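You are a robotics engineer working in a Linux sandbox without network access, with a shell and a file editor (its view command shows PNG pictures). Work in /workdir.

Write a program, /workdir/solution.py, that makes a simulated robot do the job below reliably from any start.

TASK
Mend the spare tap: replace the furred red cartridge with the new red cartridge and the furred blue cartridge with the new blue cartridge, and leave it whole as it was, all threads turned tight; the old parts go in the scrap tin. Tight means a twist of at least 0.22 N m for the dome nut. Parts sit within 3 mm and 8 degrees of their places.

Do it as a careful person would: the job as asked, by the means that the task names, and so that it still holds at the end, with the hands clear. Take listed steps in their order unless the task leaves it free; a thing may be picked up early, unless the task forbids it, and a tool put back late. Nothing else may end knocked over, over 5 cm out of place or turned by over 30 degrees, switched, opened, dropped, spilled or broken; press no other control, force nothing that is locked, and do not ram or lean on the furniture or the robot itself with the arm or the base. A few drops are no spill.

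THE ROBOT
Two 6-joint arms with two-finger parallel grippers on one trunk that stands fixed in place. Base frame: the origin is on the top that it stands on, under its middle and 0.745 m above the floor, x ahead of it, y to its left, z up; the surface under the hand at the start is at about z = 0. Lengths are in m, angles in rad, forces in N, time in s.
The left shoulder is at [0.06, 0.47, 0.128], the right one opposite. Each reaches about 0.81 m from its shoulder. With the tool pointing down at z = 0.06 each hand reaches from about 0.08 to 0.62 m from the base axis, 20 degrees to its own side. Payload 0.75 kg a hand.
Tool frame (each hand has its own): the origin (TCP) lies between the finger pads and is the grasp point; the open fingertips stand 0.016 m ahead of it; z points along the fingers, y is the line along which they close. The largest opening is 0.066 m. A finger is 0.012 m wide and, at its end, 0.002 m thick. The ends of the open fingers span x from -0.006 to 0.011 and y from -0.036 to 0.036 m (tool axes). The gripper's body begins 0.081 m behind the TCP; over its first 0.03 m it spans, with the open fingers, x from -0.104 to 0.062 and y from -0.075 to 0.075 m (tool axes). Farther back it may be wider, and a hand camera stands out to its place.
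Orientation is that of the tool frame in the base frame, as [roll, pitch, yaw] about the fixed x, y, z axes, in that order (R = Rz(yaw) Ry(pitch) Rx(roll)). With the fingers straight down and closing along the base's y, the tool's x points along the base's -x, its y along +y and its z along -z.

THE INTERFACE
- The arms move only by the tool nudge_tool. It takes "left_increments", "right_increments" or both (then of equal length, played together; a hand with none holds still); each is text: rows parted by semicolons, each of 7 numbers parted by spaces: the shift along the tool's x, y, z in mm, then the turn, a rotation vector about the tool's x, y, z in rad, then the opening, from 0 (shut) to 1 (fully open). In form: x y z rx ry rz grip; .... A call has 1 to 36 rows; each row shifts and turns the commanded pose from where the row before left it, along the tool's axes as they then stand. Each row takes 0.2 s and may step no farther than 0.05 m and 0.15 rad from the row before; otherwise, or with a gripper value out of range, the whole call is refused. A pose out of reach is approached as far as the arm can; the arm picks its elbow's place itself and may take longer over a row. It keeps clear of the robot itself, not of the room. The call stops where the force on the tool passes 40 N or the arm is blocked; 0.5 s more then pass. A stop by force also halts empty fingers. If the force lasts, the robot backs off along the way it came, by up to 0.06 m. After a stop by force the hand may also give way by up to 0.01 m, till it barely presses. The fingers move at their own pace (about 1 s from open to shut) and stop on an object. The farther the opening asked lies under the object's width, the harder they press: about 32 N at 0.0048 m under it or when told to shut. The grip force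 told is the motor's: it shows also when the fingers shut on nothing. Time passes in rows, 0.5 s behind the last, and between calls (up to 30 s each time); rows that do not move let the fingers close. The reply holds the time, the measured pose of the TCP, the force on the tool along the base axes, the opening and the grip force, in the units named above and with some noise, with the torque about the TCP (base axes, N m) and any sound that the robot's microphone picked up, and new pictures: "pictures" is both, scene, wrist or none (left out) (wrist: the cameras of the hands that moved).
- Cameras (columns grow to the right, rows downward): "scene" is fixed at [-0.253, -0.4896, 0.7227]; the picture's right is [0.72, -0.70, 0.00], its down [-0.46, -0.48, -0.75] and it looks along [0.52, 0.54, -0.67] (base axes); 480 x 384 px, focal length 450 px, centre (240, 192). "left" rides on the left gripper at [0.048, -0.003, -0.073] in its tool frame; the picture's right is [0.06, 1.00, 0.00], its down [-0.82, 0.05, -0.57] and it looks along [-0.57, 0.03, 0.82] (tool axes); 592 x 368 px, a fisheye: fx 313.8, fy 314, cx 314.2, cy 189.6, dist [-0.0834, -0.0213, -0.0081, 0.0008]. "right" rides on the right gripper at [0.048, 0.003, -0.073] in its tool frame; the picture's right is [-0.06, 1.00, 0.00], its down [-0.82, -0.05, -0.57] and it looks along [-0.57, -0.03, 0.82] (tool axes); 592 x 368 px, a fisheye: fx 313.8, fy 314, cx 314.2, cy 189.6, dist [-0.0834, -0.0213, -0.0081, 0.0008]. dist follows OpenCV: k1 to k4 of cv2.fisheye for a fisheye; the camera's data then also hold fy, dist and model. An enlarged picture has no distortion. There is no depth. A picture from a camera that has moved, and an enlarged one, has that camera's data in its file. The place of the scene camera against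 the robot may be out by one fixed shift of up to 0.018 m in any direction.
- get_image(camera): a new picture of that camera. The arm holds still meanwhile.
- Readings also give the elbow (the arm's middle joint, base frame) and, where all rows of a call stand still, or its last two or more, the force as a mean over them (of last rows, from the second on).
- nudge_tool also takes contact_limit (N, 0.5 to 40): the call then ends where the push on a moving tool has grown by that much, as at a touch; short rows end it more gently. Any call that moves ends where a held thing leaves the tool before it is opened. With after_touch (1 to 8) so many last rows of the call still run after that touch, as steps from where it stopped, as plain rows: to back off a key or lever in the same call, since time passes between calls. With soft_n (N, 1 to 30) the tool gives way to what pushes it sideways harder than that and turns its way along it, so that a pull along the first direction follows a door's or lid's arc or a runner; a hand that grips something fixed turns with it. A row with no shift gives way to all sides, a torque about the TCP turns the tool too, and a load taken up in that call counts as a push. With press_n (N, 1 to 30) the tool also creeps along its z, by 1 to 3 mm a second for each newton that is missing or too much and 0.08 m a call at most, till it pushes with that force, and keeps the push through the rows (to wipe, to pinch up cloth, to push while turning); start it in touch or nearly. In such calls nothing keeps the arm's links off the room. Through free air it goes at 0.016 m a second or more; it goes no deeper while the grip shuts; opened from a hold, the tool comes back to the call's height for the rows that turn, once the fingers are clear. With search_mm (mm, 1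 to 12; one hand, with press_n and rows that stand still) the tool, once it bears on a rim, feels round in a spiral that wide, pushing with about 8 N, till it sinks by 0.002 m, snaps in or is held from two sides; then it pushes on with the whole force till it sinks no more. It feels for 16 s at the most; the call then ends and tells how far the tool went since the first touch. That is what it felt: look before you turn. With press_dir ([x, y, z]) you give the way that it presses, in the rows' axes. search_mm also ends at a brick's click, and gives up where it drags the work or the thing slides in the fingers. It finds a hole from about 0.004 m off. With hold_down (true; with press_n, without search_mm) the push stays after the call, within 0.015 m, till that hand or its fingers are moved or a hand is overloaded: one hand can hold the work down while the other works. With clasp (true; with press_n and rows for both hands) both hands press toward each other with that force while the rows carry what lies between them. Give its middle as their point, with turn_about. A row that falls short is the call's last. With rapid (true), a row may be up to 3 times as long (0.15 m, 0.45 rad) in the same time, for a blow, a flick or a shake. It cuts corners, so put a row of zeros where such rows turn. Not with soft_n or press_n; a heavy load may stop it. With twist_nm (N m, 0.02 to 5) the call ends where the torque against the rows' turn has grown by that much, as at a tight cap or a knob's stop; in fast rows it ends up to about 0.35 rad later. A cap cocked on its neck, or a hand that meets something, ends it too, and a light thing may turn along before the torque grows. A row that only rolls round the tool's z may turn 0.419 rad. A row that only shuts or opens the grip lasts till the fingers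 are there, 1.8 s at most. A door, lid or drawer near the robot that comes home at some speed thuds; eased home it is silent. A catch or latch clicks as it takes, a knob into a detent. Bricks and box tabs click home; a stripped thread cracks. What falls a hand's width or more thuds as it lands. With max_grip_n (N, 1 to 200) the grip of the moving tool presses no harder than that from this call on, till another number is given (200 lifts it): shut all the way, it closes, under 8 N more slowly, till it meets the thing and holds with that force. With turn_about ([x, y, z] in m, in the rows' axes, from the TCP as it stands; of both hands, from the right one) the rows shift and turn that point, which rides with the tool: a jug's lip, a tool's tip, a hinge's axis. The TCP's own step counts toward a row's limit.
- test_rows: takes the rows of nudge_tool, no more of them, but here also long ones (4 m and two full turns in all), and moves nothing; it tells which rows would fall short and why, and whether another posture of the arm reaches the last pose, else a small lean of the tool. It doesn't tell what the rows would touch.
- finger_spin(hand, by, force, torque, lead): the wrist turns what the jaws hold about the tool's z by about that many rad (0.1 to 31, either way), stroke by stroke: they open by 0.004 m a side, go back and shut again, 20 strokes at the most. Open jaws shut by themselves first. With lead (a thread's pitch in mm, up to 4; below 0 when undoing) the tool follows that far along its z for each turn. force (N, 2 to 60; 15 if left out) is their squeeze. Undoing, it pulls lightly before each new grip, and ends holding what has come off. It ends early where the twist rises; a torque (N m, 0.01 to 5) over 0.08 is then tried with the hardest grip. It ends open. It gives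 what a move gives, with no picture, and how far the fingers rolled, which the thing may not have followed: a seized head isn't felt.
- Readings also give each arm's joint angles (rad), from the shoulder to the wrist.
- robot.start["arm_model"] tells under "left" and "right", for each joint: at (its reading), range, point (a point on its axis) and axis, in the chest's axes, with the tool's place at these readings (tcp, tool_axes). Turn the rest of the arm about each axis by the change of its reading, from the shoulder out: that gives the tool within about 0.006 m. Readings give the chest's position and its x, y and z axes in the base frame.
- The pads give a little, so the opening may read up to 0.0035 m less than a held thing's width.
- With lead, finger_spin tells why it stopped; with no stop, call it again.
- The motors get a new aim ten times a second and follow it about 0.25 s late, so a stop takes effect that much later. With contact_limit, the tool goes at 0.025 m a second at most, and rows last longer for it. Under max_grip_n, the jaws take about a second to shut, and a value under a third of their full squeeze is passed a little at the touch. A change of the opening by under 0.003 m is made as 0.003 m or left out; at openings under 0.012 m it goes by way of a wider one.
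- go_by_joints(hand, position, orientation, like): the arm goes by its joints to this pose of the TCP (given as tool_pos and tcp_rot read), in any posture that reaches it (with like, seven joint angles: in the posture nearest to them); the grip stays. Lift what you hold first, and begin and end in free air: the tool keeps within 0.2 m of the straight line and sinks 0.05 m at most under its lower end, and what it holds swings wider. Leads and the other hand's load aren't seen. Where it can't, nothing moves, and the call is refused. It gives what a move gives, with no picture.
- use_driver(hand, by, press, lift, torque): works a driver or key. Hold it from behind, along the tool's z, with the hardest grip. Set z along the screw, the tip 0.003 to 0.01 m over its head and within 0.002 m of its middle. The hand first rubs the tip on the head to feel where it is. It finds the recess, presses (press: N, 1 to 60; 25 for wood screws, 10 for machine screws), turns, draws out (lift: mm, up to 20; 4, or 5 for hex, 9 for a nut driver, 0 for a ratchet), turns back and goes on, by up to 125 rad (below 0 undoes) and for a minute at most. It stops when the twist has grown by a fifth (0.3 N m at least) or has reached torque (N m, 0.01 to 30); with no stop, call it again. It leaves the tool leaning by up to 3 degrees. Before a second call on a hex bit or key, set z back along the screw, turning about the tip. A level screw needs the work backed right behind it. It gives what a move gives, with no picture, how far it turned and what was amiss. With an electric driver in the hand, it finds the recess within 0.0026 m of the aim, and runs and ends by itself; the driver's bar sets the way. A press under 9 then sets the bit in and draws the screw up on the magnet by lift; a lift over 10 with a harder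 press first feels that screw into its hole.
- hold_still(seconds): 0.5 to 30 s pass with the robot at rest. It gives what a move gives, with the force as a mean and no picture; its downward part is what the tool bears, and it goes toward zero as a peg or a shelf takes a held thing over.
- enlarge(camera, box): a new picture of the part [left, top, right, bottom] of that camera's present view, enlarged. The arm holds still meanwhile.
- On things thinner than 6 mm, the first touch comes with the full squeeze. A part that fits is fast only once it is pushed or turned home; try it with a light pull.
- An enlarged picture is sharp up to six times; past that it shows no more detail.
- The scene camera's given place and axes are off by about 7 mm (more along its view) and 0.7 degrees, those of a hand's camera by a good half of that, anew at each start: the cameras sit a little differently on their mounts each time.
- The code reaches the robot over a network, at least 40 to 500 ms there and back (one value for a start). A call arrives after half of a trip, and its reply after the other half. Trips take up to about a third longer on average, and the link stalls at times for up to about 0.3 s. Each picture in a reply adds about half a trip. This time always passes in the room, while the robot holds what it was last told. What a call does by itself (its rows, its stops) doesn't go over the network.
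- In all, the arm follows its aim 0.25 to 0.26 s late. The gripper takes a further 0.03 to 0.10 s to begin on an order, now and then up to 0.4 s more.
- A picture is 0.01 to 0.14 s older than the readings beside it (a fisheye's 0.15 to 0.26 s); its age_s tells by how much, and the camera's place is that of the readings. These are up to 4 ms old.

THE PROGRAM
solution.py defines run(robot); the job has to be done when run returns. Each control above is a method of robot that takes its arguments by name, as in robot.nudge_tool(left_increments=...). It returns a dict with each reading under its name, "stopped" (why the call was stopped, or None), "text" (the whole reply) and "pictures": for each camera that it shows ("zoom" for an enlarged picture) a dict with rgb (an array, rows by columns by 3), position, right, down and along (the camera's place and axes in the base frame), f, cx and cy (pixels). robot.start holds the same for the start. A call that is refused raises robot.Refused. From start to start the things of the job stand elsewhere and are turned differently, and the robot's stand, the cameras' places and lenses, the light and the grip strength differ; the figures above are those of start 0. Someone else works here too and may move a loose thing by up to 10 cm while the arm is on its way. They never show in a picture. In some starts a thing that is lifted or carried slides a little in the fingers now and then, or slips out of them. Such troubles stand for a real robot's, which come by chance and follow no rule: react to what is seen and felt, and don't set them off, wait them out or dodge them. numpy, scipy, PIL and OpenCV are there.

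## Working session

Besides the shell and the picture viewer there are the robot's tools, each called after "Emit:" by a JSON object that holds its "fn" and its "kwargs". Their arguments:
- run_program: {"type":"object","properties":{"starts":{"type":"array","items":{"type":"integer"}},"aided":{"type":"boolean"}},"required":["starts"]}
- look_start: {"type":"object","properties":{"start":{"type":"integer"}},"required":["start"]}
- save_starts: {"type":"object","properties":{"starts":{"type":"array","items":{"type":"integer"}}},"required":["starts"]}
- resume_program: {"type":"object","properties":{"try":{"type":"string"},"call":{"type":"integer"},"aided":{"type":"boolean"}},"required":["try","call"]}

Start 0 reads:
time_s: 0.0
left_tool_pos: [0.2843, 0.061, 0.2879]
left_tcp_rot: [3.127, -0.007, 3.142]
left_force: [0.1, -0.2, 0.3]
left_moment: [-0.01, -0.03, 0.01]
left_finger_gap: 0.0659
left_grasp_force: 0.0
left_joint angles: [1.07, 0.503, 0.0, 0.637, 0.0, 2.018, 1.068]
left_elbow: [0.1549, 0.297, 0.3621]
right_tool_pos: [0.2978, -0.1929, 0.3204]
right_tcp_rot: [-3.133, -0.002, 3.141]
right_force: [-0.4, -0.2, -0.3]
right_moment: [0.02, 0.0, 0.02]
right_finger_gap: 0.0659
right_grasp_force: 0.1
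right_joint angles: [0.864, 0.08, 0.0, 1.159, -0.003, 1.911, 0.862]
right_elbow: [0.114, -0.4069, 0.4221]
chest position: [0.0001, 0.0002, 0.1281]
chest axes: [[1.0, -0.0002, 0.0], [0.0002, 1.0, 0.0], [0.0, 0.0, 1.0]]
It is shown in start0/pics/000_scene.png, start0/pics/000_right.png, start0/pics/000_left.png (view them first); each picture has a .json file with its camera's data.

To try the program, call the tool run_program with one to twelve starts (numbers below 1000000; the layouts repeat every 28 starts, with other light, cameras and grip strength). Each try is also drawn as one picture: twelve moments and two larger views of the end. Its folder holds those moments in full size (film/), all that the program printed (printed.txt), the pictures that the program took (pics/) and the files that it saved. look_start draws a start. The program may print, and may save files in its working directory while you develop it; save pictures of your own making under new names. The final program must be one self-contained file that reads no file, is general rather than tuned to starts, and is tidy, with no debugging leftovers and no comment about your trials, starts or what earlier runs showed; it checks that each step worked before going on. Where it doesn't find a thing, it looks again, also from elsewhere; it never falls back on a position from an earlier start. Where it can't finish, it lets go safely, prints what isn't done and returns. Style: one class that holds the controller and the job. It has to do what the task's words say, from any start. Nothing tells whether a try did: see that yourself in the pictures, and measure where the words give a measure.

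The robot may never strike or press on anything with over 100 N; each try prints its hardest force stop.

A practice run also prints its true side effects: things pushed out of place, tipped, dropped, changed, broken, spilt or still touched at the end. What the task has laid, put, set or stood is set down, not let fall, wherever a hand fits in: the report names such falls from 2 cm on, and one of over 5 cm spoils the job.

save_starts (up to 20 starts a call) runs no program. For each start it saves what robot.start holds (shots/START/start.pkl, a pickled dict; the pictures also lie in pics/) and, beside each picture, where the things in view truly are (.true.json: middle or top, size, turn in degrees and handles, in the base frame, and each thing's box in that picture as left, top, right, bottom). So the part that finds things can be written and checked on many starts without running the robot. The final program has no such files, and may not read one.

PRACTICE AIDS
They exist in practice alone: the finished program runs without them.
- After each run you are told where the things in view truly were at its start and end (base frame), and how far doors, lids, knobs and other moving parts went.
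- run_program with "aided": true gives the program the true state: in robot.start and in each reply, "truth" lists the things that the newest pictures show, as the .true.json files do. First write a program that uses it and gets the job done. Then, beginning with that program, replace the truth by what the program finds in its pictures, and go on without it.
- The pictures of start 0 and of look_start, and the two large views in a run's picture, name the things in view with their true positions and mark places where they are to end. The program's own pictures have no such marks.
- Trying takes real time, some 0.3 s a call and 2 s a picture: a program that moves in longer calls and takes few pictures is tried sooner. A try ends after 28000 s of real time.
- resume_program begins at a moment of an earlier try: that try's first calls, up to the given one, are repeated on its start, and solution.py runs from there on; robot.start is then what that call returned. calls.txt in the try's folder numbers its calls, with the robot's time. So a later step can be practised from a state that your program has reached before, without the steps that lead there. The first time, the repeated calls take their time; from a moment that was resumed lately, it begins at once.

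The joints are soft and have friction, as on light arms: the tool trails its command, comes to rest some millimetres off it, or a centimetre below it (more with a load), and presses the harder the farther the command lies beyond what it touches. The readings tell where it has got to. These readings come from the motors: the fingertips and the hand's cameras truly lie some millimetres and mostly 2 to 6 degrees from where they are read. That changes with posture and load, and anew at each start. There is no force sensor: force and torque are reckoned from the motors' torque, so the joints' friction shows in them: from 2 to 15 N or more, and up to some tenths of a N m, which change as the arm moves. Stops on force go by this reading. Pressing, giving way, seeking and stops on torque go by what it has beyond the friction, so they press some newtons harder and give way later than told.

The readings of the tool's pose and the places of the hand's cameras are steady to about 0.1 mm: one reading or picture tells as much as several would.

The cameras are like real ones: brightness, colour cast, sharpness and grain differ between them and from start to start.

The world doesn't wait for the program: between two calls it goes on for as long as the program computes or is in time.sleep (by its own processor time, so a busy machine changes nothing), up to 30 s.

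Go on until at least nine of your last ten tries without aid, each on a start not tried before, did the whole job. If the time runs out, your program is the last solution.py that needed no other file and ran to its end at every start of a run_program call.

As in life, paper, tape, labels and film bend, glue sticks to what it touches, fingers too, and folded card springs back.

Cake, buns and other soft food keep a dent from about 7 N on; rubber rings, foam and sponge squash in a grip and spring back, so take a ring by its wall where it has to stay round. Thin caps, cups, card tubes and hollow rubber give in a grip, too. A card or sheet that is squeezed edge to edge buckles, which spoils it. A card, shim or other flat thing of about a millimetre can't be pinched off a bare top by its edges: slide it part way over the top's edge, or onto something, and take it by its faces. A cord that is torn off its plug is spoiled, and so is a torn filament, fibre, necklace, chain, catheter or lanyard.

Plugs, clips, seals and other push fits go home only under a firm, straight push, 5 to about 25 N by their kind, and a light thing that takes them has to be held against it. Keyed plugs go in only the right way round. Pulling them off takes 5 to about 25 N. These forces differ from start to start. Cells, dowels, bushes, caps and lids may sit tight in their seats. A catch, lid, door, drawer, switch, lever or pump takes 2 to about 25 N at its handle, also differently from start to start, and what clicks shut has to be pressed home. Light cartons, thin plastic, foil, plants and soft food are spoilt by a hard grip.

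```bash
cd /workdir; ls -laR . | head -50; cat start0/pics/*.json; nproc; free -g; python3 -c "import cv2, scipy, numpy; print(cv2.__version__, scipy.__version__, numpy.__version__)"
```

```text
.:
total 16
drwxr-xr-x  4 agent agent 4096 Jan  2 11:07 .
drwxr-xr-x 22 root  root  4096 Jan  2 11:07 ..
drwxr-xr-x  2 agent agent 4096 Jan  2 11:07 pics
drwxr-xr-x  3 agent agent 4096 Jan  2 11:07 start0

./pics:
total 8
drwxr-xr-x 2 agent agent 4096 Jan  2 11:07 .
drwxr-xr-x 4 agent agent 4096 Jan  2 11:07 ..

./start0:
total 12
drwxr-xr-x 3 agent agent 4096 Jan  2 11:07 .
drwxr-xr-x 4 agent agent 4096 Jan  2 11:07 ..
drwxr-xr-x 2 agent agent 4096 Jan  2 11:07 pics

./start0/pics:
total 960
drwxr-xr-x 2 agent agent   4096 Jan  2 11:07 .
drwxr-xr-x 3 agent agent   4096 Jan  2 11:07 ..
-rw-r--r-- 1 agent agent    275 Jan  1  1970 000_left.json
-rw-r--r-- 1 agent agent 287847 Jan  1  1970 000_left.png
-rw-r--r-- 1 agent agent    279 Jan  1  1970 000_right.json
-rw-r--r-- 1 agent agent 353837 Jan  1  1970 000_right.png
-rw-r--r-- 1 agent agent    199 Jan  1  1970 000_scene.json
-rw-r--r-- 1 agent agent 313397 Jan  1  1970 000_scene.png
{"position": [0.2371, 0.0572, 0.3634], "right": [-0.0581, 0.9982, 0.0142], "down": [0.821, 0.0397, 0.5695], "along": [0.5679, 0.0447, -0.8218], "f": 313.8, "cx": 314.2, "cy": 189.6, "fy": 314.0, "dist": [-0.0834, -0.0213, -0.0081, 0.0008], "model": "fisheye", "age_s": 0.205}{"position": [0.2504, -0.1897, 0.3947], "right": [0.0605, 0.9982, -0.0088], "down": [0.8183, -0.0445, 0.5731], "along": [0.5717, -0.0419, -0.8194], "f": 313.8, "cx": 314.2, "cy": 189.6, "fy": 314.0, "dist": [-0.0834, -0.0213, -0.0081, 0.0008], "model": "fisheye", "age_s": 0.205}{"position": [-0.253, -0.4896, 0.7227], "right": [0.7188, -0.6953, 0.0], "down": [-0.4625, -0.4782, -0.7466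], "along": [0.5191, 0.5366, -0.6653], "f": 449.8, "cx": 240.0, "cy": 192.0, "age_s": 0.096}2
               total        used        free      shared  buff/cache   available
Mem:               3           0           3           0           0           3
Swap:              0           0           0
4.12.0 1.16.1 2.3.5
```

View /workdir/start0/pics/000_scene.png

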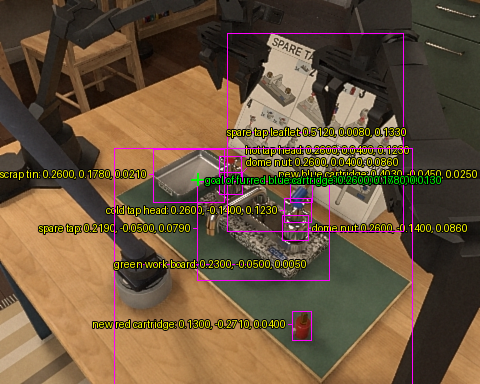

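View /workdir/start0/pics/000_right.png

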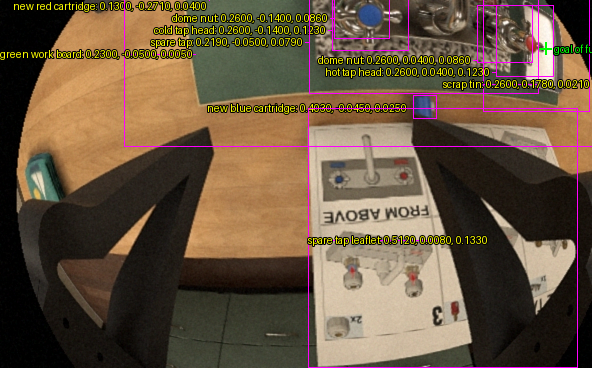

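View /workdir/start0/pics/000_left.png

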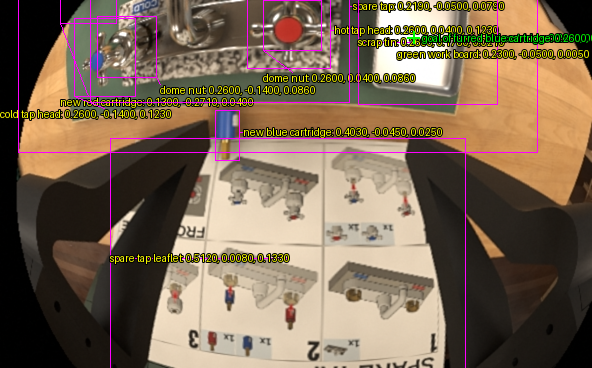

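Emit:
{"fn": "save_starts", "kwargs": {"starts": [0,1,2,3,4,5,6,7,8,9,10,11,12,13]}}

```text
shots/0: start.pkl, pics/000_scene.true.json, pics/000_right.true.json, pics/000_left.true.json
shots/1: start.pkl, pics/000_scene.true.json, pics/000_right.true.json, pics/000_left.true.json
shots/2: start.pkl, pics/000_scene.true.json, pics/000_right.true.json, pics/000_left.true.json
shots/3: start.pkl, pics/000_scene.true.json, pics/000_right.true.json, pics/000_left.true.json
shots/4: start.pkl, pics/000_scene.true.json, pics/000_right.true.json, pics/000_left.true.json
shots/5: start.pkl, pics/000_scene.true.json, pics/000_right.true.json, pics/000_left.true.json
shots/6: start.pkl, pics/000_scene.true.json, pics/000_right.true.json, pics/000_left.true.json
shots/7: start.pkl, pics/000_scene.true.json, pics/000_right.true.json, pics/000_left.true.json
shots/8: start.pkl, pics/000_scene.true.json, pics/000_right.true.json, pics/000_left.true.json
shots/9: start.pkl, pics/000_scene.true.json, pics/000_right.true.json, pics/000_left.true.json
shots/10: start.pkl, pics/000_scene.true.json, pics/000_right.true.json, pics/000_left.true.json
shots/11: start.pkl, pics/000_scene.true.json, pics/000_right.true.json, pics/000_left.true.json
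shots/12: start.pkl, pics/000_scene.true.json, pics/000_right.true.json, pics/000_left.true.json
shots/13: start.pkl, pics/000_scene.true.json, pics/000_right.true.json, pics/000_left.true.json
```

Emit:
{"fn": "look_start", "kwargs": {"start": 1}}

```text
time_s: 0.0
left_tool_pos: [0.2861, 0.0517, 0.2873]
left_tcp_rot: [3.128, -0.007, 3.14]
left_force: [-0.4, 0.3, 0.2]
left_moment: [0.03, 0.01, 0.02]
left_finger_gap: 0.066
left_grasp_force: 0.1
left_joint angles: [1.075, 0.578, 0.0, 0.508, 0.0, 2.073, 1.073]
left_elbow: [0.1622, 0.2819, 0.3471]
right_tool_pos: [0.3091, -0.1741, 0.2887]
right_tcp_rot: [-3.133, -0.009, -3.141]
right_force: [-0.2, -0.1, -0.6]
right_moment: [-0.02, 0.0, 0.0]
right_finger_gap: 0.066
right_grasp_force: 0.0
right_joint angles: [0.871, 0.129, 0.0, 1.204, 0.0, 1.822, 0.869]
right_elbow: [0.123, -0.395, 0.4181]
chest position: [-0.0, -0.0001, 0.128]
chest axes: [[1.0, -0.0002, 0.0], [0.0002, 1.0, 0.0], [0.0, 0.0, 1.0]]
pictures: runs/002_start1/pics/000_scene.png, runs/002_start1/pics/000_right.png, runs/002_start1/pics/000_left.png
```

```bash
cd /workdir; ls shots/0 shots/0/pics; cat shots/0/pics/000_scene.true.json; echo; python3 -c "
import pickle
d=pickle.load(open('shots/0/start.pkl','rb'))
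for k,v in d.items():
    if k=='pictures':
        for c,p in v.items():
            print(c,{a:(b.shape if a=='rgb' else b) for a,b in p.items()})
    else: print(k,':',v)
"
```

```text
shots/0:
pics
start.pkl

shots/0/pics:
000_left.json
000_left.png
000_left.true.json
000_right.json
000_right.png
000_right.true.json
000_scene.json
000_scene.png
000_scene.true.json
{"time_s": 0.0, "things": [{"name": "new red cartridge", "centre": [0.13, -0.271, 0.04], "size": [0.025, 0.029, 0.062], "yaw": -118.0, "tilt": 0, "foot_top_z": [0.009, 0.071], "box": [292, 311, 311, 340]}, {"name": "new blue cartridge", "centre": [0.403, -0.045, 0.025], "size": [0.025, 0.029, 0.062], "yaw": -142.0, "tilt": 64, "foot_top_z": [-0.004, 0.054], "box": [290, 180, 312, 202]}, {"name": "dome nut", "centre": [0.26, 0.04, 0.086], "size": [0.047, 0.047, 0.035], "yaw": -90.0, "tilt": 0, "foot_top_z": [0.069, 0.104], "box": [219, 172, 242, 194]}, {"name": "hot tap head", "centre": [0.26, 0.04, 0.123], "size": [0.057, 0.057, 0.032], "yaw": -90.0, "tilt": 0, "foot_top_z": [0.107, 0.139], "box": [219, 156, 241, 177]}, {"name": "dome nut", "centre": [0.26, -0.14, 0.086], "size": [0.047, 0.047, 0.035], "yaw": -90.0, "tilt": 0, "foot_top_z": [0.069, 0.104], "box": [282, 215, 308, 240]}, {"name": "cold tap head", "centre": [0.26, -0.14, 0.123], "size": [0.057, 0.057, 0.032], "yaw": -90.0, "tilt": 0, "foot_top_z": [0.107, 0.139], "box": [284, 198, 311, 222]}, {"name": "scrap", "top": [0.26, 0.178, 0.013], "size": [0.104, 0.144], "yaw": -90.0}, {"name": "spare tap", "centre": [0.219, -0.05, 0.079], "size": [0.27, 0.203, 0.141], "yaw": -90.0, "tilt": 0, "foot_top_z": [0.009, 0.15], "box": [197, 181, 329, 280]}, {"name": "scrap tin", "centre": [0.26, 0.178, 0.021], "size": [0.11, 0.15, 0.024], "yaw": -90.0, "tilt":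 0, "foot_top_z": [0.009, 0.033], "box": [153, 149, 224, 202]}, {"name": "spare tap leaflet", "centre": [0.512, 0.008, 0.133], "size": [0.42, 0.193, 0.265], "yaw": -90.0, "tilt": 0, "foot_top_z": [0.0, 0.265], "box": [227, 33, 403, 231]}, {"name": "green work board", "centre": [0.23, -0.05, 0.005], "size": [0.6, 0.28, 0.009], "yaw": -90.0, "tilt": 0, "foot_top_z": [0.0, 0.009], "box": [114, 148, 412, 384]}]}
stopped : None
text : time_s: 0.0
left_tool_pos: [0.2843, 0.061, 0.2879]
left_tcp_rot: [3.127, -0.007, 3.142]
left_force: [0.1, -0.2, 0.3]
left_moment: [-0.01, -0.03, 0.01]
left_finger_gap: 0.0659
left_grasp_force: 0.0
left_joint angles: [1.07, 0.503, 0.0, 0.637, 0.0, 2.018, 1.068]
left_elbow: [0.1549, 0.297, 0.3621]
right_tool_pos: [0.2978, -0.1929, 0.3204]
right_tcp_rot: [-3.133, -0.002, 3.141]
right_force: [-0.4, -0.2, -0.3]
right_moment: [0.02, 0.0, 0.02]
right_finger_gap: 0.0659
right_grasp_force: 0.1
right_joint angles: [0.864, 0.08, 0.0, 1.159, -0.003, 1.911, 0.862]
right_elbow: [0.114, -0.4069, 0.4221]
chest position: [0.0001, 0.0002, 0.1281]
chest axes: [[1.0, -0.0002, 0.0], [0.0002, 1.0, 0.0], [0.0, 0.0, 1.0]]
time_s : 0.0
left_tool_pos : [0.2843, 0.061, 0.2879]
left_tcp_rot : [3.127, -0.007, 3.142]
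left_force : [0.1, -0.2, 0.3]
left_moment : [-0.01, -0.03, 0.01]
left_finger_gap : 0.0659
left_grasp_force : 0.0
left_joint angles : [1.07, 0.503, 0.0, 0.637, 0.0, 2.018, 1.068]
left_elbow : [0.1549, 0.297, 0.3621]
right_tool_pos : [0.2978, -0.1929, 0.3204]
right_tcp_rot : [-3.133, -0.002, 3.141]
right_force : [-0.4, -0.2, -0.3]
right_moment : [0.02, 0.0, 0.02]
right_finger_gap : 0.0659
right_grasp_force : 0.1
right_joint angles : [0.864, 0.08, 0.0, 1.159, -0.003, 1.911, 0.862]
right_elbow : [0.114, -0.4069, 0.4221]
chest position : [0.0001, 0.0002, 0.1281]
chest axes : [[1.0, -0.0002, 0.0], [0.0002, 1.0, 0.0], [0.0, 0.0, 1.0]]
scene {'position': array([-0.253 , -0.4896,  0.7227]), 'right': array([ 0.7188, -0.6953,  0.    ]), 'down': array([-0.4625, -0.4782, -0.7466]), 'along': array([ 0.5191,  0.5366, -0.6653]), 'f': 449.8, 'cx': 240.0, 'cy': 192.0, 'age_s': 0.096, 'rgb': (384, 480, 3)}
right {'position': array([ 0.2504, -0.1897,  0.3947]), 'right': array([ 0.0605,  0.9982, -0.0088]), 'down': array([ 0.8183, -0.0445,  0.5731]), 'along': array([ 0.5717, -0.0419, -0.8194]), 'f': 313.8, 'cx': 314.2, 'cy': 189.6, 'fy': 314.0, 'dist': array([-0.0834, -0.0213, -0.0081,  0.0008]), 'model': 'fisheye', 'age_s': 0.205, 'rgb': (368, 592, 3)}
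left {'position': array([0.2371, 0.0572, 0.3634]), 'right': array([-0.0581,  0.9982,  0.0142]), 'down': array([0.821 , 0.0397, 0.5695]), 'along': array([ 0.5679,  0.0447, -0.8218]), 'f': 313.8, 'cx': 314.2, 'cy': 189.6, 'fy': 314.0, 'dist': array([-0.0834, -0.0213, -0.0081,  0.0008]), 'model': 'fisheye', 'age_s': 0.205, 'rgb': (368, 592, 3)}
arm_model : {'left': {'at': [1.06919, 0.50283, 0.00017, 0.63617, 0.0007, 2.01778, 1.06814], 'range': [[-3.05433, 3.05433], [-1.81514, 1.22173], [0.0, 0.0], [0.03491, 3.10669], [-3.05433, 3.05433], [-1.8326, 2.19911], [-3.05433, 3.05433]], 'point': [[0.06, 0.47, -0.048], [0.06, 0.47, 0.0], [0.06, 0.47, 0.0], [0.1546, 0.2975, 0.2342], [0.242, 0.1382, 0.3179], [0.2856, 0.0586, 0.3597], [0.2848, 0.0599, 0.255]], 'axis': [[0.0, 0.0, -1.0], [0.8768, 0.4809, 0.0], [0.0, 0.0, 0.0], [0.8768, 0.4809, 0.0], [-0.4368, 0.7963, -0.4184], [0.8769, 0.4806, -0.0007], [0.008, -0.0131, 0.9999]], 'slides': [False, False, False, False, False, False, False], 'tcp': [0.2841, 0.0612, 0.16], 'tool_axes': [[-1.0, 0.0005, 0.0072], [0.0006, 0.9999, 0.0131], [-0.0072, 0.0131, -0.9999]]}, 'right': {'at': [0.86376, 0.08011, 0.0, 1.1589, -0.00349, 1.91148, 0.86149], 'range': [[-3.05433, 3.05433], [-1.81514, 1.22173], [0.0, 0.0], [0.03491, 3.10669], [-3.05433, 3.05433], [-1.8326, 2.19911], [-3.05433, 3.05433]], 'point': [[0.06, -0.47, -0.048], [0.06, -0.47, 0.0], [0.06, -0.47, 0.0], [0.1142, -0.4066, 0.2943], [0.237, -0.2629, 0.3595], [0.2984, -0.191, 0.3921], [0.2981, -0.1919, 0.2873]], 'axis': [[0.0, 0.0, 1.0], [-0.7603, 0.6496, 0.0], [0.0, 0.0, 0.0], [-0.7603, 0.6496, 0.0], [0.6142, 0.7188, 0.3258], [-0.7595, 0.6505, -0.0033], [-0.0032, -0.0088, -1.0]], 'slides': [False, False, False, False, False, False, False], 'tcp': [0.2978, -0.1928, 0.1923], 'tool_axes': [[-1.0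, -0.0002, 0.0024], [-0.0002, 1.0, -0.0088], [-0.0024, -0.0088, -1.0]]}}
```

```bash
cd /workdir; mkdir -p tmp; python3 -c "
import pickle,cv2,numpy as np
ims=[]
for s in range(12):
    d=pickle.load(open(f'shots/{s}/start.pkl','rb'))
    ims.append(d['pictures']['scene']['rgb'][:,:,::-1])
m=np.vstack([np.hstack(ims[i*4:i*4+4]) for i in range(3)])
cv2.imwrite('tmp/m.png',m)
"
```

```text
(no output)
```

View /workdir/tmp/m.png

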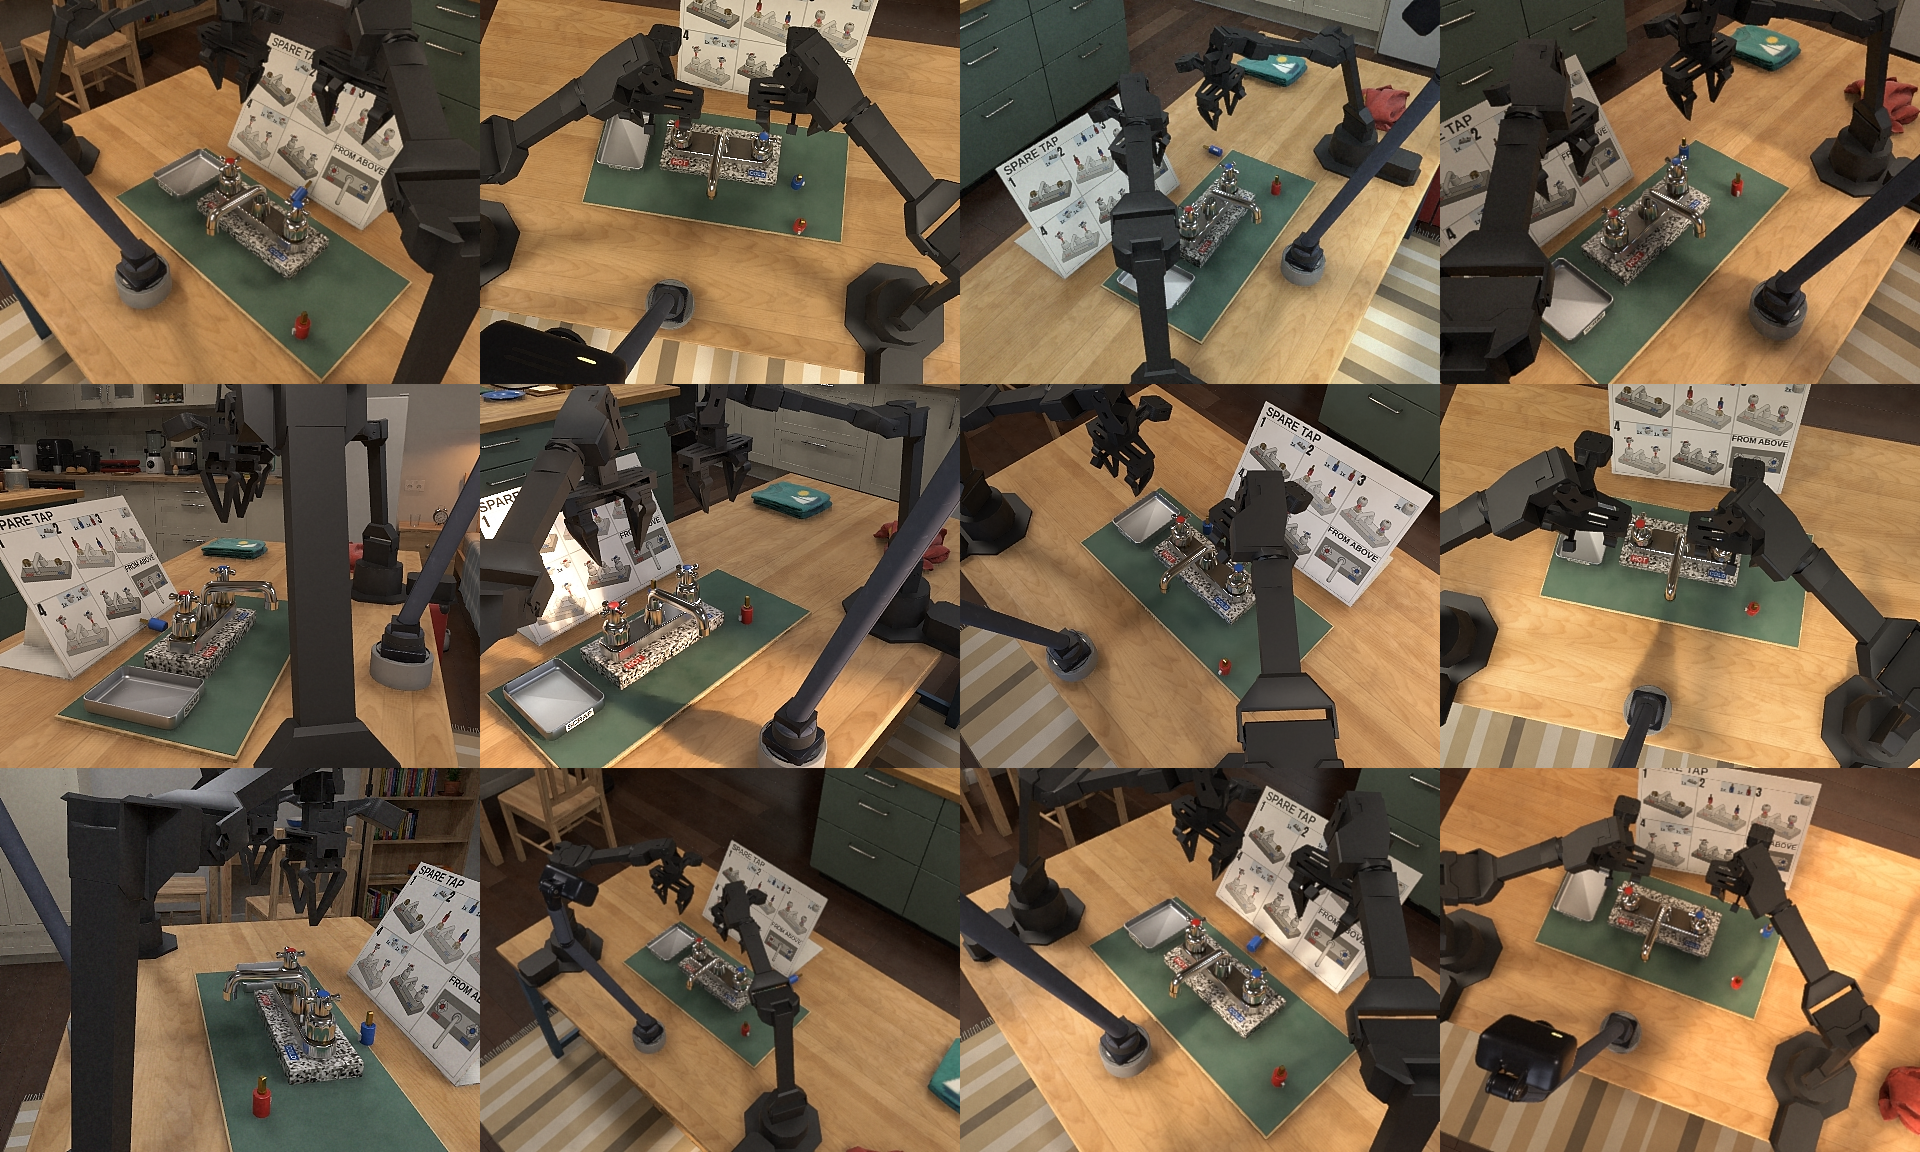

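Emit:
{"fn": "save_starts", "kwargs": {"starts": [14,15,16,17,18,19,20,21,22,23,24,25,26,27,28,29]}}

```text
shots/14: start.pkl, pics/000_scene.true.json, pics/000_right.true.json, pics/000_left.true.json
shots/15: start.pkl, pics/000_scene.true.json, pics/000_right.true.json, pics/000_left.true.json
shots/16: start.pkl, pics/000_scene.true.json, pics/000_right.true.json, pics/000_left.true.json
shots/17: start.pkl, pics/000_scene.true.json, pics/000_right.true.json, pics/000_left.true.json
shots/18: start.pkl, pics/000_scene.true.json, pics/000_right.true.json, pics/000_left.true.json
shots/19: start.pkl, pics/000_scene.true.json, pics/000_right.true.json, pics/000_left.true.json
shots/20: start.pkl, pics/000_scene.true.json, pics/000_right.true.json, pics/000_left.true.json
shots/21: start.pkl, pics/000_scene.true.json, pics/000_right.true.json, pics/000_left.true.json
shots/22: start.pkl, pics/000_scene.true.json, pics/000_right.true.json, pics/000_left.true.json
shots/23: start.pkl, pics/000_scene.true.json, pics/000_right.true.json, pics/000_left.true.json
shots/24: start.pkl, pics/000_scene.true.json, pics/000_right.true.json, pics/000_left.true.json
shots/25: start.pkl, pics/000_scene.true.json, pics/000_right.true.json, pics/000_left.true.json
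shots/26: start.pkl, pics/000_scene.true.json, pics/000_right.true.json, pics/000_left.true.json
shots/27: start.pkl, pics/000_scene.true.json, pics/000_right.true.json, pics/000_left.true.json
shots/28: start.pkl, pics/000_scene.true.json, pics/000_right.true.json, pics/000_left.true.json
shots/29: start.pkl, pics/000_scene.true.json, pics/000_right.true.json, pics/000_left.true.json
```

```bash
cd /workdir; cat > tmp/tab.py <<'E'
import json,glob,pickle
for s in range(30):
    th={}
    for c in ['scene','left','right']:
        for t in json.load(open(f'shots/{s}/pics/000_{c}.true.json'))['things']:
            n=t['name']
            if n=='dome nut': continue
            th[n]=t
    d=pickle.load(open(f'shots/{s}/start.pkl','rb'))
    def f(n):
        t=th.get(n)
        if not t: return n+' -'
        return f"{t.get('centre',t.get('top'))} y{t['yaw']:.0f} t{t.get('tilt')}"
    print(s,'R',f('new red cartridge'),'| B',f('new blue cartridge'),'| H',f('hot tap head'),'| C',f('cold tap head'),'| tin',f('scrap tin'),'| leaf',f('spare tap leaflet'), '| board', f('green work board'))
    other=set(th)-{'new red cartridge','new blue cartridge','hot tap head','cold tap head','scrap tin','spare tap leaflet','green work board','scrap','spare tap'}
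    if other: print('   ',other)
E
python3 tmp/tab.py
```

```text
0 R [0.13, -0.271, 0.04] y-118 t0 | B [0.403, -0.045, 0.025] y-142 t64 | H [0.26, 0.04, 0.123] y-90 t0 | C [0.26, -0.14, 0.123] y-90 t0 | tin [0.26, 0.178, 0.021] y-90 t0 | leaf [0.512, 0.008, 0.133] y-90 t0 | board [0.23, -0.05, 0.005] y-90 t0
1 R [0.21, -0.249, 0.04] y-85 t0 | B [0.313, -0.235, 0.04] y5 t0 | H [0.36, 0.04, 0.123] y-90 t0 | C [0.36, -0.14, 0.123] y-90 t0 | tin [0.36, 0.178, 0.021] y-90 t0 | leaf [0.631, -0.12, 0.133] y-93 t0 | board [0.33, -0.05, 0.005] y-90 t0
2 R [0.171, -0.198, 0.04] y7 t0 | B [0.415, -0.258, 0.014] y-91 t90 | H [0.26, 0.09, 0.123] y-90 t0 | C [0.26, -0.09, 0.123] y-90 t0 | tin [0.26, 0.228, 0.021] y-90 t0 | leaf [0.529, 0.111, 0.133] y-95 t0 | board [0.23, 0.0, 0.005] y-90 t0
3 R [0.227, -0.203, 0.04] y-132 t0 | B [0.395, -0.22, 0.04] y-164 t0 | H [0.31, 0.09, 0.123] y-90 t0 | C [0.31, -0.09, 0.123] y-90 t0 | tin [0.31, 0.228, 0.021] y-90 t0 | leaf [0.549, 0.104, 0.133] y-91 t0 | board [0.28, 0.0, 0.005] y-90 t0
4 R [0.299, -0.24, 0.04] y39 t0 | B [0.5, -0.036, 0.016] y76 t81 | H [0.36, 0.09, 0.123] y-90 t0 | C [0.36, -0.09, 0.123] y-90 t0 | tin [0.36, 0.228, 0.021] y-90 t0 | leaf [0.62, -0.01, 0.133] y-89 t0 | board [0.33, 0.0, 0.005] y-90 t0
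5 R [0.272, -0.22, 0.04] y152 t0 | B [0.464, -0.135, 0.04] y99 t0 | H [0.36, 0.04, 0.123] y-90 t0 | C [0.36, -0.14, 0.123] y-90 t0 | tin [0.36, 0.178, 0.021] y-90 t0 | leaf [0.632, -0.092, 0.133] y-87 t0 | board [0.33, -0.05, 0.005] y-90 t0
6 R [0.214, -0.247, 0.04] y-90 t0 | B [0.452, 0.043, 0.04] y49 t0 | H [0.36, 0.04, 0.123] y-90 t0 | C [0.36, -0.14, 0.123] y-90 t0 | tin [0.36, 0.178, 0.021] y-90 t0 | leaf [0.626, -0.131, 0.133] y-88 t0 | board [0.33, -0.05, 0.005] y-90 t0
7 R [0.256, -0.179, 0.04] y-167 t0 | B [0.458, -0.057, 0.04] y-128 t0 | H [0.36, 0.09, 0.123] y-90 t0 | C [0.36, -0.09, 0.123] y-90 t0 | tin [0.36, 0.228, 0.021] y-90 t0 | leaf [0.64, 0.01, 0.133] y-86 t0 | board [0.33, 0.0, 0.005] y-90 t0
8 R [0.247, -0.235, 0.04] y122 t0 | B [0.466, -0.092, 0.04] y-88 t0 | H [0.36, 0.04, 0.123] y-90 t0 | C [0.36, -0.14, 0.123] y-90 t0 | tin [0.36, 0.178, 0.021] y-90 t0 | leaf [0.649, -0.01, 0.133] y-89 t0 | board [0.33, -0.05, 0.005] y-90 t0
9 R [0.213, -0.202, 0.04] y-11 t0 | B [0.488, -0.178, 0.011] y77 t90 | H [0.31, 0.09, 0.123] y-90 t0 | C [0.31, -0.09, 0.123] y-90 t0 | tin [0.31, 0.228, 0.021] y-90 t0 | leaf [0.582, 0.048, 0.133] y-92 t0 | board [0.28, 0.0, 0.005] y-90 t0
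10 R [0.184, -0.241, 0.04] y-19 t0 | B [0.412, 0.04, 0.011] y103 t90 | H [0.26, 0.09, 0.123] y-90 t0 | C [0.26, -0.09, 0.123] y-90 t0 | tin [0.26, 0.228, 0.021] y-90 t0 | leaf [0.543, 0.022, 0.133] y-92 t0 | board [0.23, 0.0, 0.005] y-90 t0
11 R [0.214, -0.225, 0.04] y142 t0 | B [0.368, -0.256, 0.04] y-166 t0 | H [0.31, 0.09, 0.123] y-90 t0 | C [0.31, -0.09, 0.123] y-90 t0 | tin [0.31, 0.228, 0.021] y-90 t0 | leaf [0.568, -0.056, 0.133] y-81 t0 | board [0.28, 0.0, 0.005] y-90 t0
12 R [0.246, -0.253, 0.04] y138 t0 | B [0.369, -0.175, 0.04] y-4 t0 | H [0.31, 0.09, 0.123] y-90 t0 | C [0.31, -0.09, 0.123] y-90 t0 | tin [0.31, 0.228, 0.021] y-90 t0 | leaf [0.567, 0.016, 0.133] y-84 t0 | board [0.28, 0.0, 0.005] y-90 t0
13 R [0.179, -0.192, 0.04] y17 t0 | B [0.263, -0.177, 0.04] y-136 t0 | H [0.26, 0.09, 0.123] y-90 t0 | C [0.26, -0.09, 0.123] y-90 t0 | tin [0.26, 0.228, 0.021] y-90 t0 | leaf [0.509, -0.026, 0.133] y-88 t0 | board [0.23, 0.0, 0.005] y-90 t0
14 R [0.116, -0.194, 0.04] y-44 t0 | B [0.367, -0.03, 0.04] y110 t0 | H [0.26, 0.09, 0.123] y-90 t0 | C [0.26, -0.09, 0.123] y-90 t0 | tin [0.26, 0.228, 0.021] y-90 t0 | leaf [0.527, -0.112, 0.133] y-83 t0 | board [0.23, 0.0, 0.005] y-90 t0
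15 R [0.163, -0.277, 0.04] y40 t0 | B [0.452, -0.218, 0.011] y93 t90 | H [0.31, 0.04, 0.123] y-90 t0 | C [0.31, -0.14, 0.123] y-90 t0 | tin [0.31, 0.178, 0.021] y-90 t0 | leaf [0.58, -0.068, 0.133] y-91 t0 | board [0.28, -0.05, 0.005] y-90 t0
16 R [0.244, -0.18, 0.04] y45 t0 | B [0.325, -0.199, 0.04] y146 t0 | H [0.36, 0.09, 0.123] y-90 t0 | C [0.36, -0.09, 0.123] y-90 t0 | tin [0.36, 0.228, 0.021] y-90 t0 | leaf [0.598, -0.104, 0.133] y-90 t0 | board [0.33, 0.0, 0.005] y-90 t0
17 R [0.187, -0.213, 0.04] y-78 t0 | B [0.361, -0.179, 0.04] y-88 t0 | H [0.26, 0.09, 0.123] y-90 t0 | C [0.26, -0.09, 0.123] y-90 t0 | tin [0.26, 0.228, 0.021] y-90 t0 | leaf [0.538, -0.041, 0.133] y-94 t0 | board [0.23, 0.0, 0.005] y-90 t0
18 R [0.238, -0.239, 0.04] y108 t0 | B [0.397, -0.197, 0.04] y-36 t0 | H [0.31, 0.09, 0.123] y-90 t0 | C [0.31, -0.09, 0.123] y-90 t0 | tin [0.31, 0.228, 0.021] y-90 t0 | leaf [0.575, -0.037, 0.133] y-88 t0 | board [0.28, 0.0, 0.005] y-90 t0
19 R [0.285, -0.229, 0.04] y-49 t0 | B [0.51, -0.134, 0.014] y-87 t90 | H [0.36, 0.04, 0.123] y-90 t0 | C [0.36, -0.14, 0.123] y-90 t0 | tin [0.36, 0.178, 0.021] y-90 t0 | leaf [0.634, -0.003, 0.133] y-89 t0 | board [0.33, -0.05, 0.005] y-90 t0
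20 R [0.115, -0.261, 0.04] y-77 t0 | B [0.401, -0.035, 0.014] y116 t87 | H [0.26, 0.04, 0.123] y-90 t0 | C [0.26, -0.14, 0.123] y-90 t0 | tin [0.26, 0.178, 0.021] y-90 t0 | leaf [0.527, -0.067, 0.133] y-85 t0 | board [0.23, -0.05, 0.005] y-90 t0
21 R [0.157, -0.248, 0.04] y-48 t0 | B [0.354, -0.1, 0.04] y-33 t0 | H [0.26, 0.04, 0.123] y-90 t0 | C [0.26, -0.14, 0.123] y-90 t0 | tin [0.26, 0.178, 0.021] y-90 t0 | leaf [0.53, -0.139, 0.133] y-87 t0 | board [0.23, -0.05, 0.005] y-90 t0
22 R [0.224, -0.214, 0.04] y69 t0 | B [0.461, -0.096, 0.04] y-146 t0 | H [0.36, 0.09, 0.123] y-90 t0 | C [0.36, -0.09, 0.123] y-90 t0 | tin [0.36, 0.228, 0.021] y-90 t0 | leaf [0.622, -0.082, 0.133] y-88 t0 | board [0.33, 0.0, 0.005] y-90 t0
23 R [0.233, -0.246, 0.04] y20 t0 | B [0.469, -0.157, 0.02] y91 t76 | H [0.31, 0.09, 0.123] y-90 t0 | C [0.31, -0.09, 0.123] y-90 t0 | tin [0.31, 0.228, 0.021] y-90 t0 | leaf [0.581, -0.017, 0.133] y-89 t0 | board [0.28, 0.0, 0.005] y-90 t0
24 R [0.122, -0.239, 0.04] y-46 t0 | B [0.409, -0.124, 0.014] y-92 t90 | H [0.26, 0.04, 0.123] y-90 t0 | C [0.26, -0.14, 0.123] y-90 t0 | tin [0.26, 0.178, 0.021] y-90 t0 | leaf [0.533, -0.048, 0.133] y-86 t0 | board [0.23, -0.05, 0.005] y-90 t0
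25 R [0.246, -0.244, 0.04] y-107 t0 | B [0.371, -0.259, 0.04] y-114 t0 | H [0.31, 0.09, 0.123] y-90 t0 | C [0.31, -0.09, 0.123] y-90 t0 | tin [0.31, 0.228, 0.021] y-90 t0 | leaf [0.573, 0.005, 0.133] y-81 t0 | board [0.28, 0.0, 0.005] y-90 t0
26 R [0.273, -0.236, 0.04] y-157 t0 | B [0.459, 0.039, 0.04] y13 t0 | H [0.36, 0.04, 0.123] y-90 t0 | C [0.36, -0.14, 0.123] y-90 t0 | tin [0.36, 0.178, 0.021] y-90 t0 | leaf [0.644, -0.149, 0.133] y-92 t0 | board [0.33, -0.05, 0.005] y-90 t0
27 R [0.172, -0.221, 0.04] y-114 t0 | B [0.372, -0.242, 0.04] y65 t0 | H [0.31, 0.09, 0.123] y-90 t0 | C [0.31, -0.09, 0.123] y-90 t0 | tin [0.31, 0.228, 0.021] y-90 t0 | leaf [0.56, -0.058, 0.133] y-96 t0 | board [0.28, 0.0, 0.005] y-90 t0
28 R [0.13, -0.271, 0.04] y-118 t0 | B [0.403, -0.045, 0.025] y-142 t64 | H [0.26, 0.04, 0.123] y-90 t0 | C [0.26, -0.14, 0.123] y-90 t0 | tin [0.26, 0.178, 0.021] y-90 t0 | leaf [0.512, 0.008, 0.133] y-90 t0 | board [0.23, -0.05, 0.005] y-90 t0
29 R [0.21, -0.249, 0.04] y-85 t0 | B [0.313, -0.235, 0.04] y5 t0 | H [0.36, 0.04, 0.123] y-90 t0 | C [0.36, -0.14, 0.123] y-90 t0 | tin [0.36, 0.178, 0.021] y-90 t0 | leaf [0.631, -0.12, 0.133] y-93 t0 | board [0.33, -0.05, 0.005] y-90 t0
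```

```bash
cd /workdir; cat > solution.py <<'E'
import numpy as np, cv2
from scipy.spatial.transform import Rotation as Rot
def save(n,p):
    cv2.imwrite(n+'.png',p['rgb'][:,:,::-1])
    print(n,{k:(v.shape if k=='rgb' else v) for k,v in p.items()})
def run(robot):
    print([m for m in dir(robot) if not m.startswith('_')])
    r=robot.enlarge(camera='scene',box=[215,25,410,235]); save('leaf',r['pictures']['zoom'])
    print(r['text'])
    r=robot.enlarge(camera='scene',box=[190,140,340,280]); save('tap',r['pictures']['zoom'])
    r=robot.enlarge(camera='scene',box=[280,300,325,345]); save('red',r['pictures']['zoom'])
    r=robot.enlarge(camera='left',box=[150,140,450,368]); save('leafl',r['pictures']['zoom'])
    r=robot.enlarge(camera='left',box=[230,0,350,90]); save('hot',r['pictures']['zoom'])
    r=robot.enlarge(camera='left',box=[180,90,280,180]); save('blue',r['pictures']['zoom'])
    print(r.keys()); print(r.get('truth'))
E
```

```text
(no output)
```

Emit:
{"fn": "run_program", "kwargs": {"starts": [0], "aided": true}}

```text
start 0: the program ran to its end; ended at 1 s after 6 calls; force stops 0; side effects: none; picture: runs/004_start0/film.png
truly, at the start (base frame, m): new red cartridge middle [0.13, -0.271, 0.04], turned -118.0 degrees; new blue cartridge middle [0.403, -0.045, 0.025], turned -142.0 degrees; dome nut middle [0.26, 0.04, 0.086], turned -90.0 degrees; hot tap head middle [0.26, 0.04, 0.123], turned -90.0 degrees; dome nut middle [0.26, -0.14, 0.086], turned -90.0 degrees; cold tap head middle [0.26, -0.14, 0.123], turned -90.0 degrees; scrap top [0.26, 0.178, 0.013], turned -90.0 degrees; spare tap middle [0.219, -0.05, 0.079], turned -90.0 degrees; scrap tin middle [0.26, 0.178, 0.021], turned -90.0 degrees; spare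 tap leaflet middle [0.512, 0.008, 0.133], turned -90.0 degrees; green work board middle [0.23, -0.05, 0.005], turned -90.0 degrees
truly, at the end (base frame, m): new red cartridge middle [0.13, -0.271, 0.04], turned -118.0 degrees; new blue cartridge middle [0.403, -0.045, 0.025], turned -142.0 degrees; dome nut middle [0.26, 0.04, 0.086], turned -90.0 degrees; hot tap head middle [0.26, 0.04, 0.123], turned -90.0 degrees; dome nut middle [0.26, -0.14, 0.086], turned -90.0 degrees; cold tap head middle [0.26, -0.14, 0.123], turned -90.0 degrees; scrap top [0.26, 0.178, 0.013], turned -90.0 degrees; spare tap middle [0.219, -0.05, 0.079], turned -90.0 degrees; scrap tin middle [0.26, 0.178, 0.021], turned -90.0 degrees; spare tap leaflet middle [0.512, 0.008, 0.133], turned -90.0 degrees; green work board middle [0.23, -0.05, 0.005], turned -90.0 degrees
366, -0.6653]), 'f': 3838.5, 'cx': -293.3, 'cy': -921.6, 'age_s': 0.117, 'rgb': (384, 480, 3)}
leafl {'position': array([0.2372, 0.057 , 0.3632]), 'right': array([-0.0583,  0.9982,  0.0131]), 'down': array([0.8207, 0.0405, 0.5699]), 'along': array([ 0.5683,  0.0439, -0.8216]), 'f': 450.5, 'cx': 334.0, 'cy': 155.4, 'age_s': 0.229, 'rgb': (592, 592, 3)}
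hot {'position': array([0.2373, 0.0569, 0.363 ]), 'right': array([-0.0583,  0.9982,  0.0125]), 'down': array([0.8206, 0.0408, 0.5701]), 'along': array([ 0.5686,  0.0435, -0.8214]), 'f': 1247.0, 'cx': 419.8, 'cy': 975.7, 'age_s': 0.229, 'rgb': (592, 592, 3)}
blue {'position': array([0.2373, 0.0568, 0.3629]), 'right': array([-0.0583,  0.9982,  0.0123]), 'down': array([0.8205, 0.0409, 0.5702]), 'along': array([ 0.5687,  0.0433, -0.8214]), 'f': 1559.2, 'cx': 762.8, 'cy': 602.9, 'age_s': 0.229, 'rgb': (592, 592, 3)}
dict_keys(['stopped', 'text', '4.97 times; it has an f, cx and cy of its own', 'truth', 'pictures'])
[{'name': 'new red cartridge', 'centre': [0.13, -0.271, 0.04], 'size': [0.025, 0.029, 0.062], 'yaw': -118.0, 'tilt': 0, 'foot_top_z': [0.009, 0.071]}, {'name': 'new blue cartridge', 'centre': [0.403, -0.045, 0.025], 'size': [0.025, 0.029, 0.062], 'yaw': -142.0, 'tilt': 64, 'foot_top_z': [-0.004, 0.054]}, {'name': 'dome nut', 'centre': [0.26, 0.04, 0.086], 'size': [0.047, 0.047, 0.035], 'yaw': -90.0, 'tilt': 0, 'foot_top_z': [0.069, 0.104]}, {'name': 'hot tap head', 'centre': [0.26, 0.04, 0.123], 'size': [0.057, 0.057, 0.032], 'yaw': -90.0, 'tilt': 0, 'foot_top_z': [0.107, 0.139]}, {'name': 'dome nut', 'centre': [0.26, -0.14, 0.086], 'size': [0.047, 0.047, 0.035], 'yaw': -90.0, 'tilt': 0, 'foot_top_z': [0.069, 0.104]}, {'name': 'cold tap head', 'centre': [0.26, -0.14, 0.123], 'size': [0.057, 0.057, 0.032], 'yaw': -90.0, 'tilt': 0, 'foot_top_z': [0.107, 0.139]}, {'name': 'scrap', 'top': [0.26, 0.178, 0.013], 'size': [0.104, 0.144], 'yaw': -90.0}, {'name': 'spare tap', 'centre': [0.219, -0.05, 0.079], 'size': [0.27, 0.203, 0.141], 'yaw': -90.0, 'tilt': 0, 'foot_top_z': [0.009, 0.15]}, {'name': 'scrap tin', 'centre': [0.26, 0.178, 0.021], 'size': [0.11, 0.15, 0.024], 'yaw':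 -90.0, 'tilt': 0, 'foot_top_z': [0.009, 0.033]}, {'name': 'spare tap leaflet', 'centre': [0.512, 0.008, 0.133], 'size': [0.42, 0.193, 0.265], 'yaw': -90.0, 'tilt': 0, 'foot_top_z': [0.0, 0.265]}, {'name': 'green work board', 'centre': [0.23, -0.05, 0.005], 'size': [0.6, 0.28, 0.009], 'yaw': -90.0, 'tilt': 0, 'foot_top_z': [0.0, 0.009]}]
```

```bash
cd /workdir/runs/004_start0; ls -R . | head -60; cat printed.txt | cut -c1-600 | head -30; cat calls.txt
```

```text
.:
blue.png
calls.txt
film
film.png
hot.png
leaf.png
leafl.png
pics
printed.txt
red.png
solution.py
tap.png

./film:
00_0s.png
01_0s.png
02_0s.png
03_0s.png
04_0s.png
05_0s.png
06_1s.png
07_1s.png
08_1s.png
09_1s.png
10_1s.png
11_1s.png

./pics:
000_left.json
000_left.png
000_right.json
000_right.png
000_scene.json
000_scene.png
001_zoom.json
001_zoom.png
002_zoom.json
002_zoom.png
003_zoom.json
003_zoom.png
004_zoom.json
004_zoom.png
005_zoom.json
005_zoom.png
006_zoom.json
006_zoom.png
['Refused', 'start']
leaf {'position': array([-0.253 , -0.4896,  0.7227]), 'right': array([ 0.7188, -0.6953,  0.    ]), 'down': array([-0.4625, -0.4782, -0.7466]), 'along': array([ 0.5191,  0.5366, -0.6653]), 'f': 822.5, 'cx': 107.4, 'cy': 305.4, 'age_s': 0.113, 'rgb': (384, 480, 3)}
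1.83 times; it has an f, cx and cy of its own
tap {'position': array([-0.253 , -0.4896,  0.7227]), 'right': array([ 0.7188, -0.6953,  0.    ]), 'down': array([-0.4625, -0.4782, -0.7466]), 'along': array([ 0.5191,  0.5366, -0.6653]), 'f': 1233.8, 'cx': 171.4, 'cy': 142.6, 'age_s': 0.103, 'rgb': (384, 480, 3)}
red {'position': array([-0.253 , -0.4896,  0.7227]), 'right': array([ 0.7188, -0.6953,  0.    ]), 'down': array([-0.4625, -0.4782, -0.7466]), 'along': array([ 0.5191,  0.5366, -0.6653]), 'f': 3838.5, 'cx': -293.3, 'cy': -921.6, 'age_s': 0.117, 'rgb': (384, 480, 3)}
leafl {'position': array([0.2372, 0.057 , 0.3632]), 'right': array([-0.0583,  0.9982,  0.0131]), 'down': array([0.8207, 0.0405, 0.5699]), 'along': array([ 0.5683,  0.0439, -0.8216]), 'f': 450.5, 'cx': 334.0, 'cy': 155.4, 'age_s': 0.229, 'rgb': (592, 592, 3)}
hot {'position': array([0.2373, 0.0569, 0.363 ]), 'right': array([-0.0583,  0.9982,  0.0125]), 'down': array([0.8206, 0.0408, 0.5701]), 'along': array([ 0.5686,  0.0435, -0.8214]), 'f': 1247.0, 'cx': 419.8, 'cy': 975.7, 'age_s': 0.229, 'rgb': (592, 592, 3)}
blue {'position': array([0.2373, 0.0568, 0.3629]), 'right': array([-0.0583,  0.9982,  0.0123]), 'down': array([0.8205, 0.0409, 0.5702]), 'along': array([ 0.5687,  0.0433, -0.8214]), 'f': 1559.2, 'cx': 762.8, 'cy': 602.9, 'age_s': 0.229, 'rgb': (592, 592, 3)}
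dict_keys(['stopped', 'text', '4.97 times; it has an f, cx and cy of its own', 'truth', 'pictures'])
[{'name': 'new red cartridge', 'centre': [0.13, -0.271, 0.04], 'size': [0.025, 0.029, 0.062], 'yaw': -118.0, 'tilt': 0, 'foot_top_z': [0.009, 0.071]}, {'name': 'new blue cartridge', 'centre': [0.403, -0.045, 0.025], 'size': [0.025, 0.029, 0.062], 'yaw': -142.0, 'tilt': 64, 'foot_top_z': [-0.004, 0.054]}, {'name': 'dome nut', 'centre': [0.26, 0.04, 0.086], 'size': [0.047, 0.047, 0.035], 'yaw': -90.0, 'tilt': 0, 'foot_top_z': [0.069, 0.104]}, {'name': 'hot tap head', 'centre': [0.26, 0.04, 0.123], 'size': [0.057, 0.057, 0.032], 'yaw': -90.0, 'tilt': 0, 'foot_top_z': [0.107, 0.139]}, {'name': 'do
1 0.1 s enlarge
2 0.1 s enlarge
3 0.2 s enlarge
4 0.3 s enlarge
5 0.4 s enlarge
6 0.5 s enlarge
```

```bash
cd /workdir/runs/004_start0; cat > /workdir/tmp/mont.py <<'E'
import sys,cv2,numpy as np
# usage: mont.py out cols height files...
out,cols,h=sys.argv[1],int(sys.argv[2]),int(sys.argv[3])
ims=[]
for f in sys.argv[4:]:
    im=cv2.imread(f)
    if im is None: print('missing',f); continue
    s=h/im.shape[0]; im=cv2.resize(im,(int(im.shape[1]*s),h),interpolation=cv2.INTER_AREA if s<1 else cv2.INTER_CUBIC)
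    cv2.putText(im,f.split('/')[-1][:-4],(3,13),cv2.FONT_HERSHEY_SIMPLEX,0.45,(0,255,255),1)
    ims.append(im)
w=max(i.shape[1] for i in ims)
ims=[np.pad(i,((0,0),(0,w-i.shape[1]),(0,0))) for i in ims]
while len(ims)%cols: ims.append(np.zeros_like(ims[0]))
cv2.imwrite(out,np.vstack([np.hstack(ims[i:i+cols]) for i in range(0,len(ims),cols)]))
E
python3 /workdir/tmp/mont.py /workdir/tmp/m.png 3 520 leaf.png tap.png red.png leafl.png hot.png blue.png
```

```text
(no output)
```

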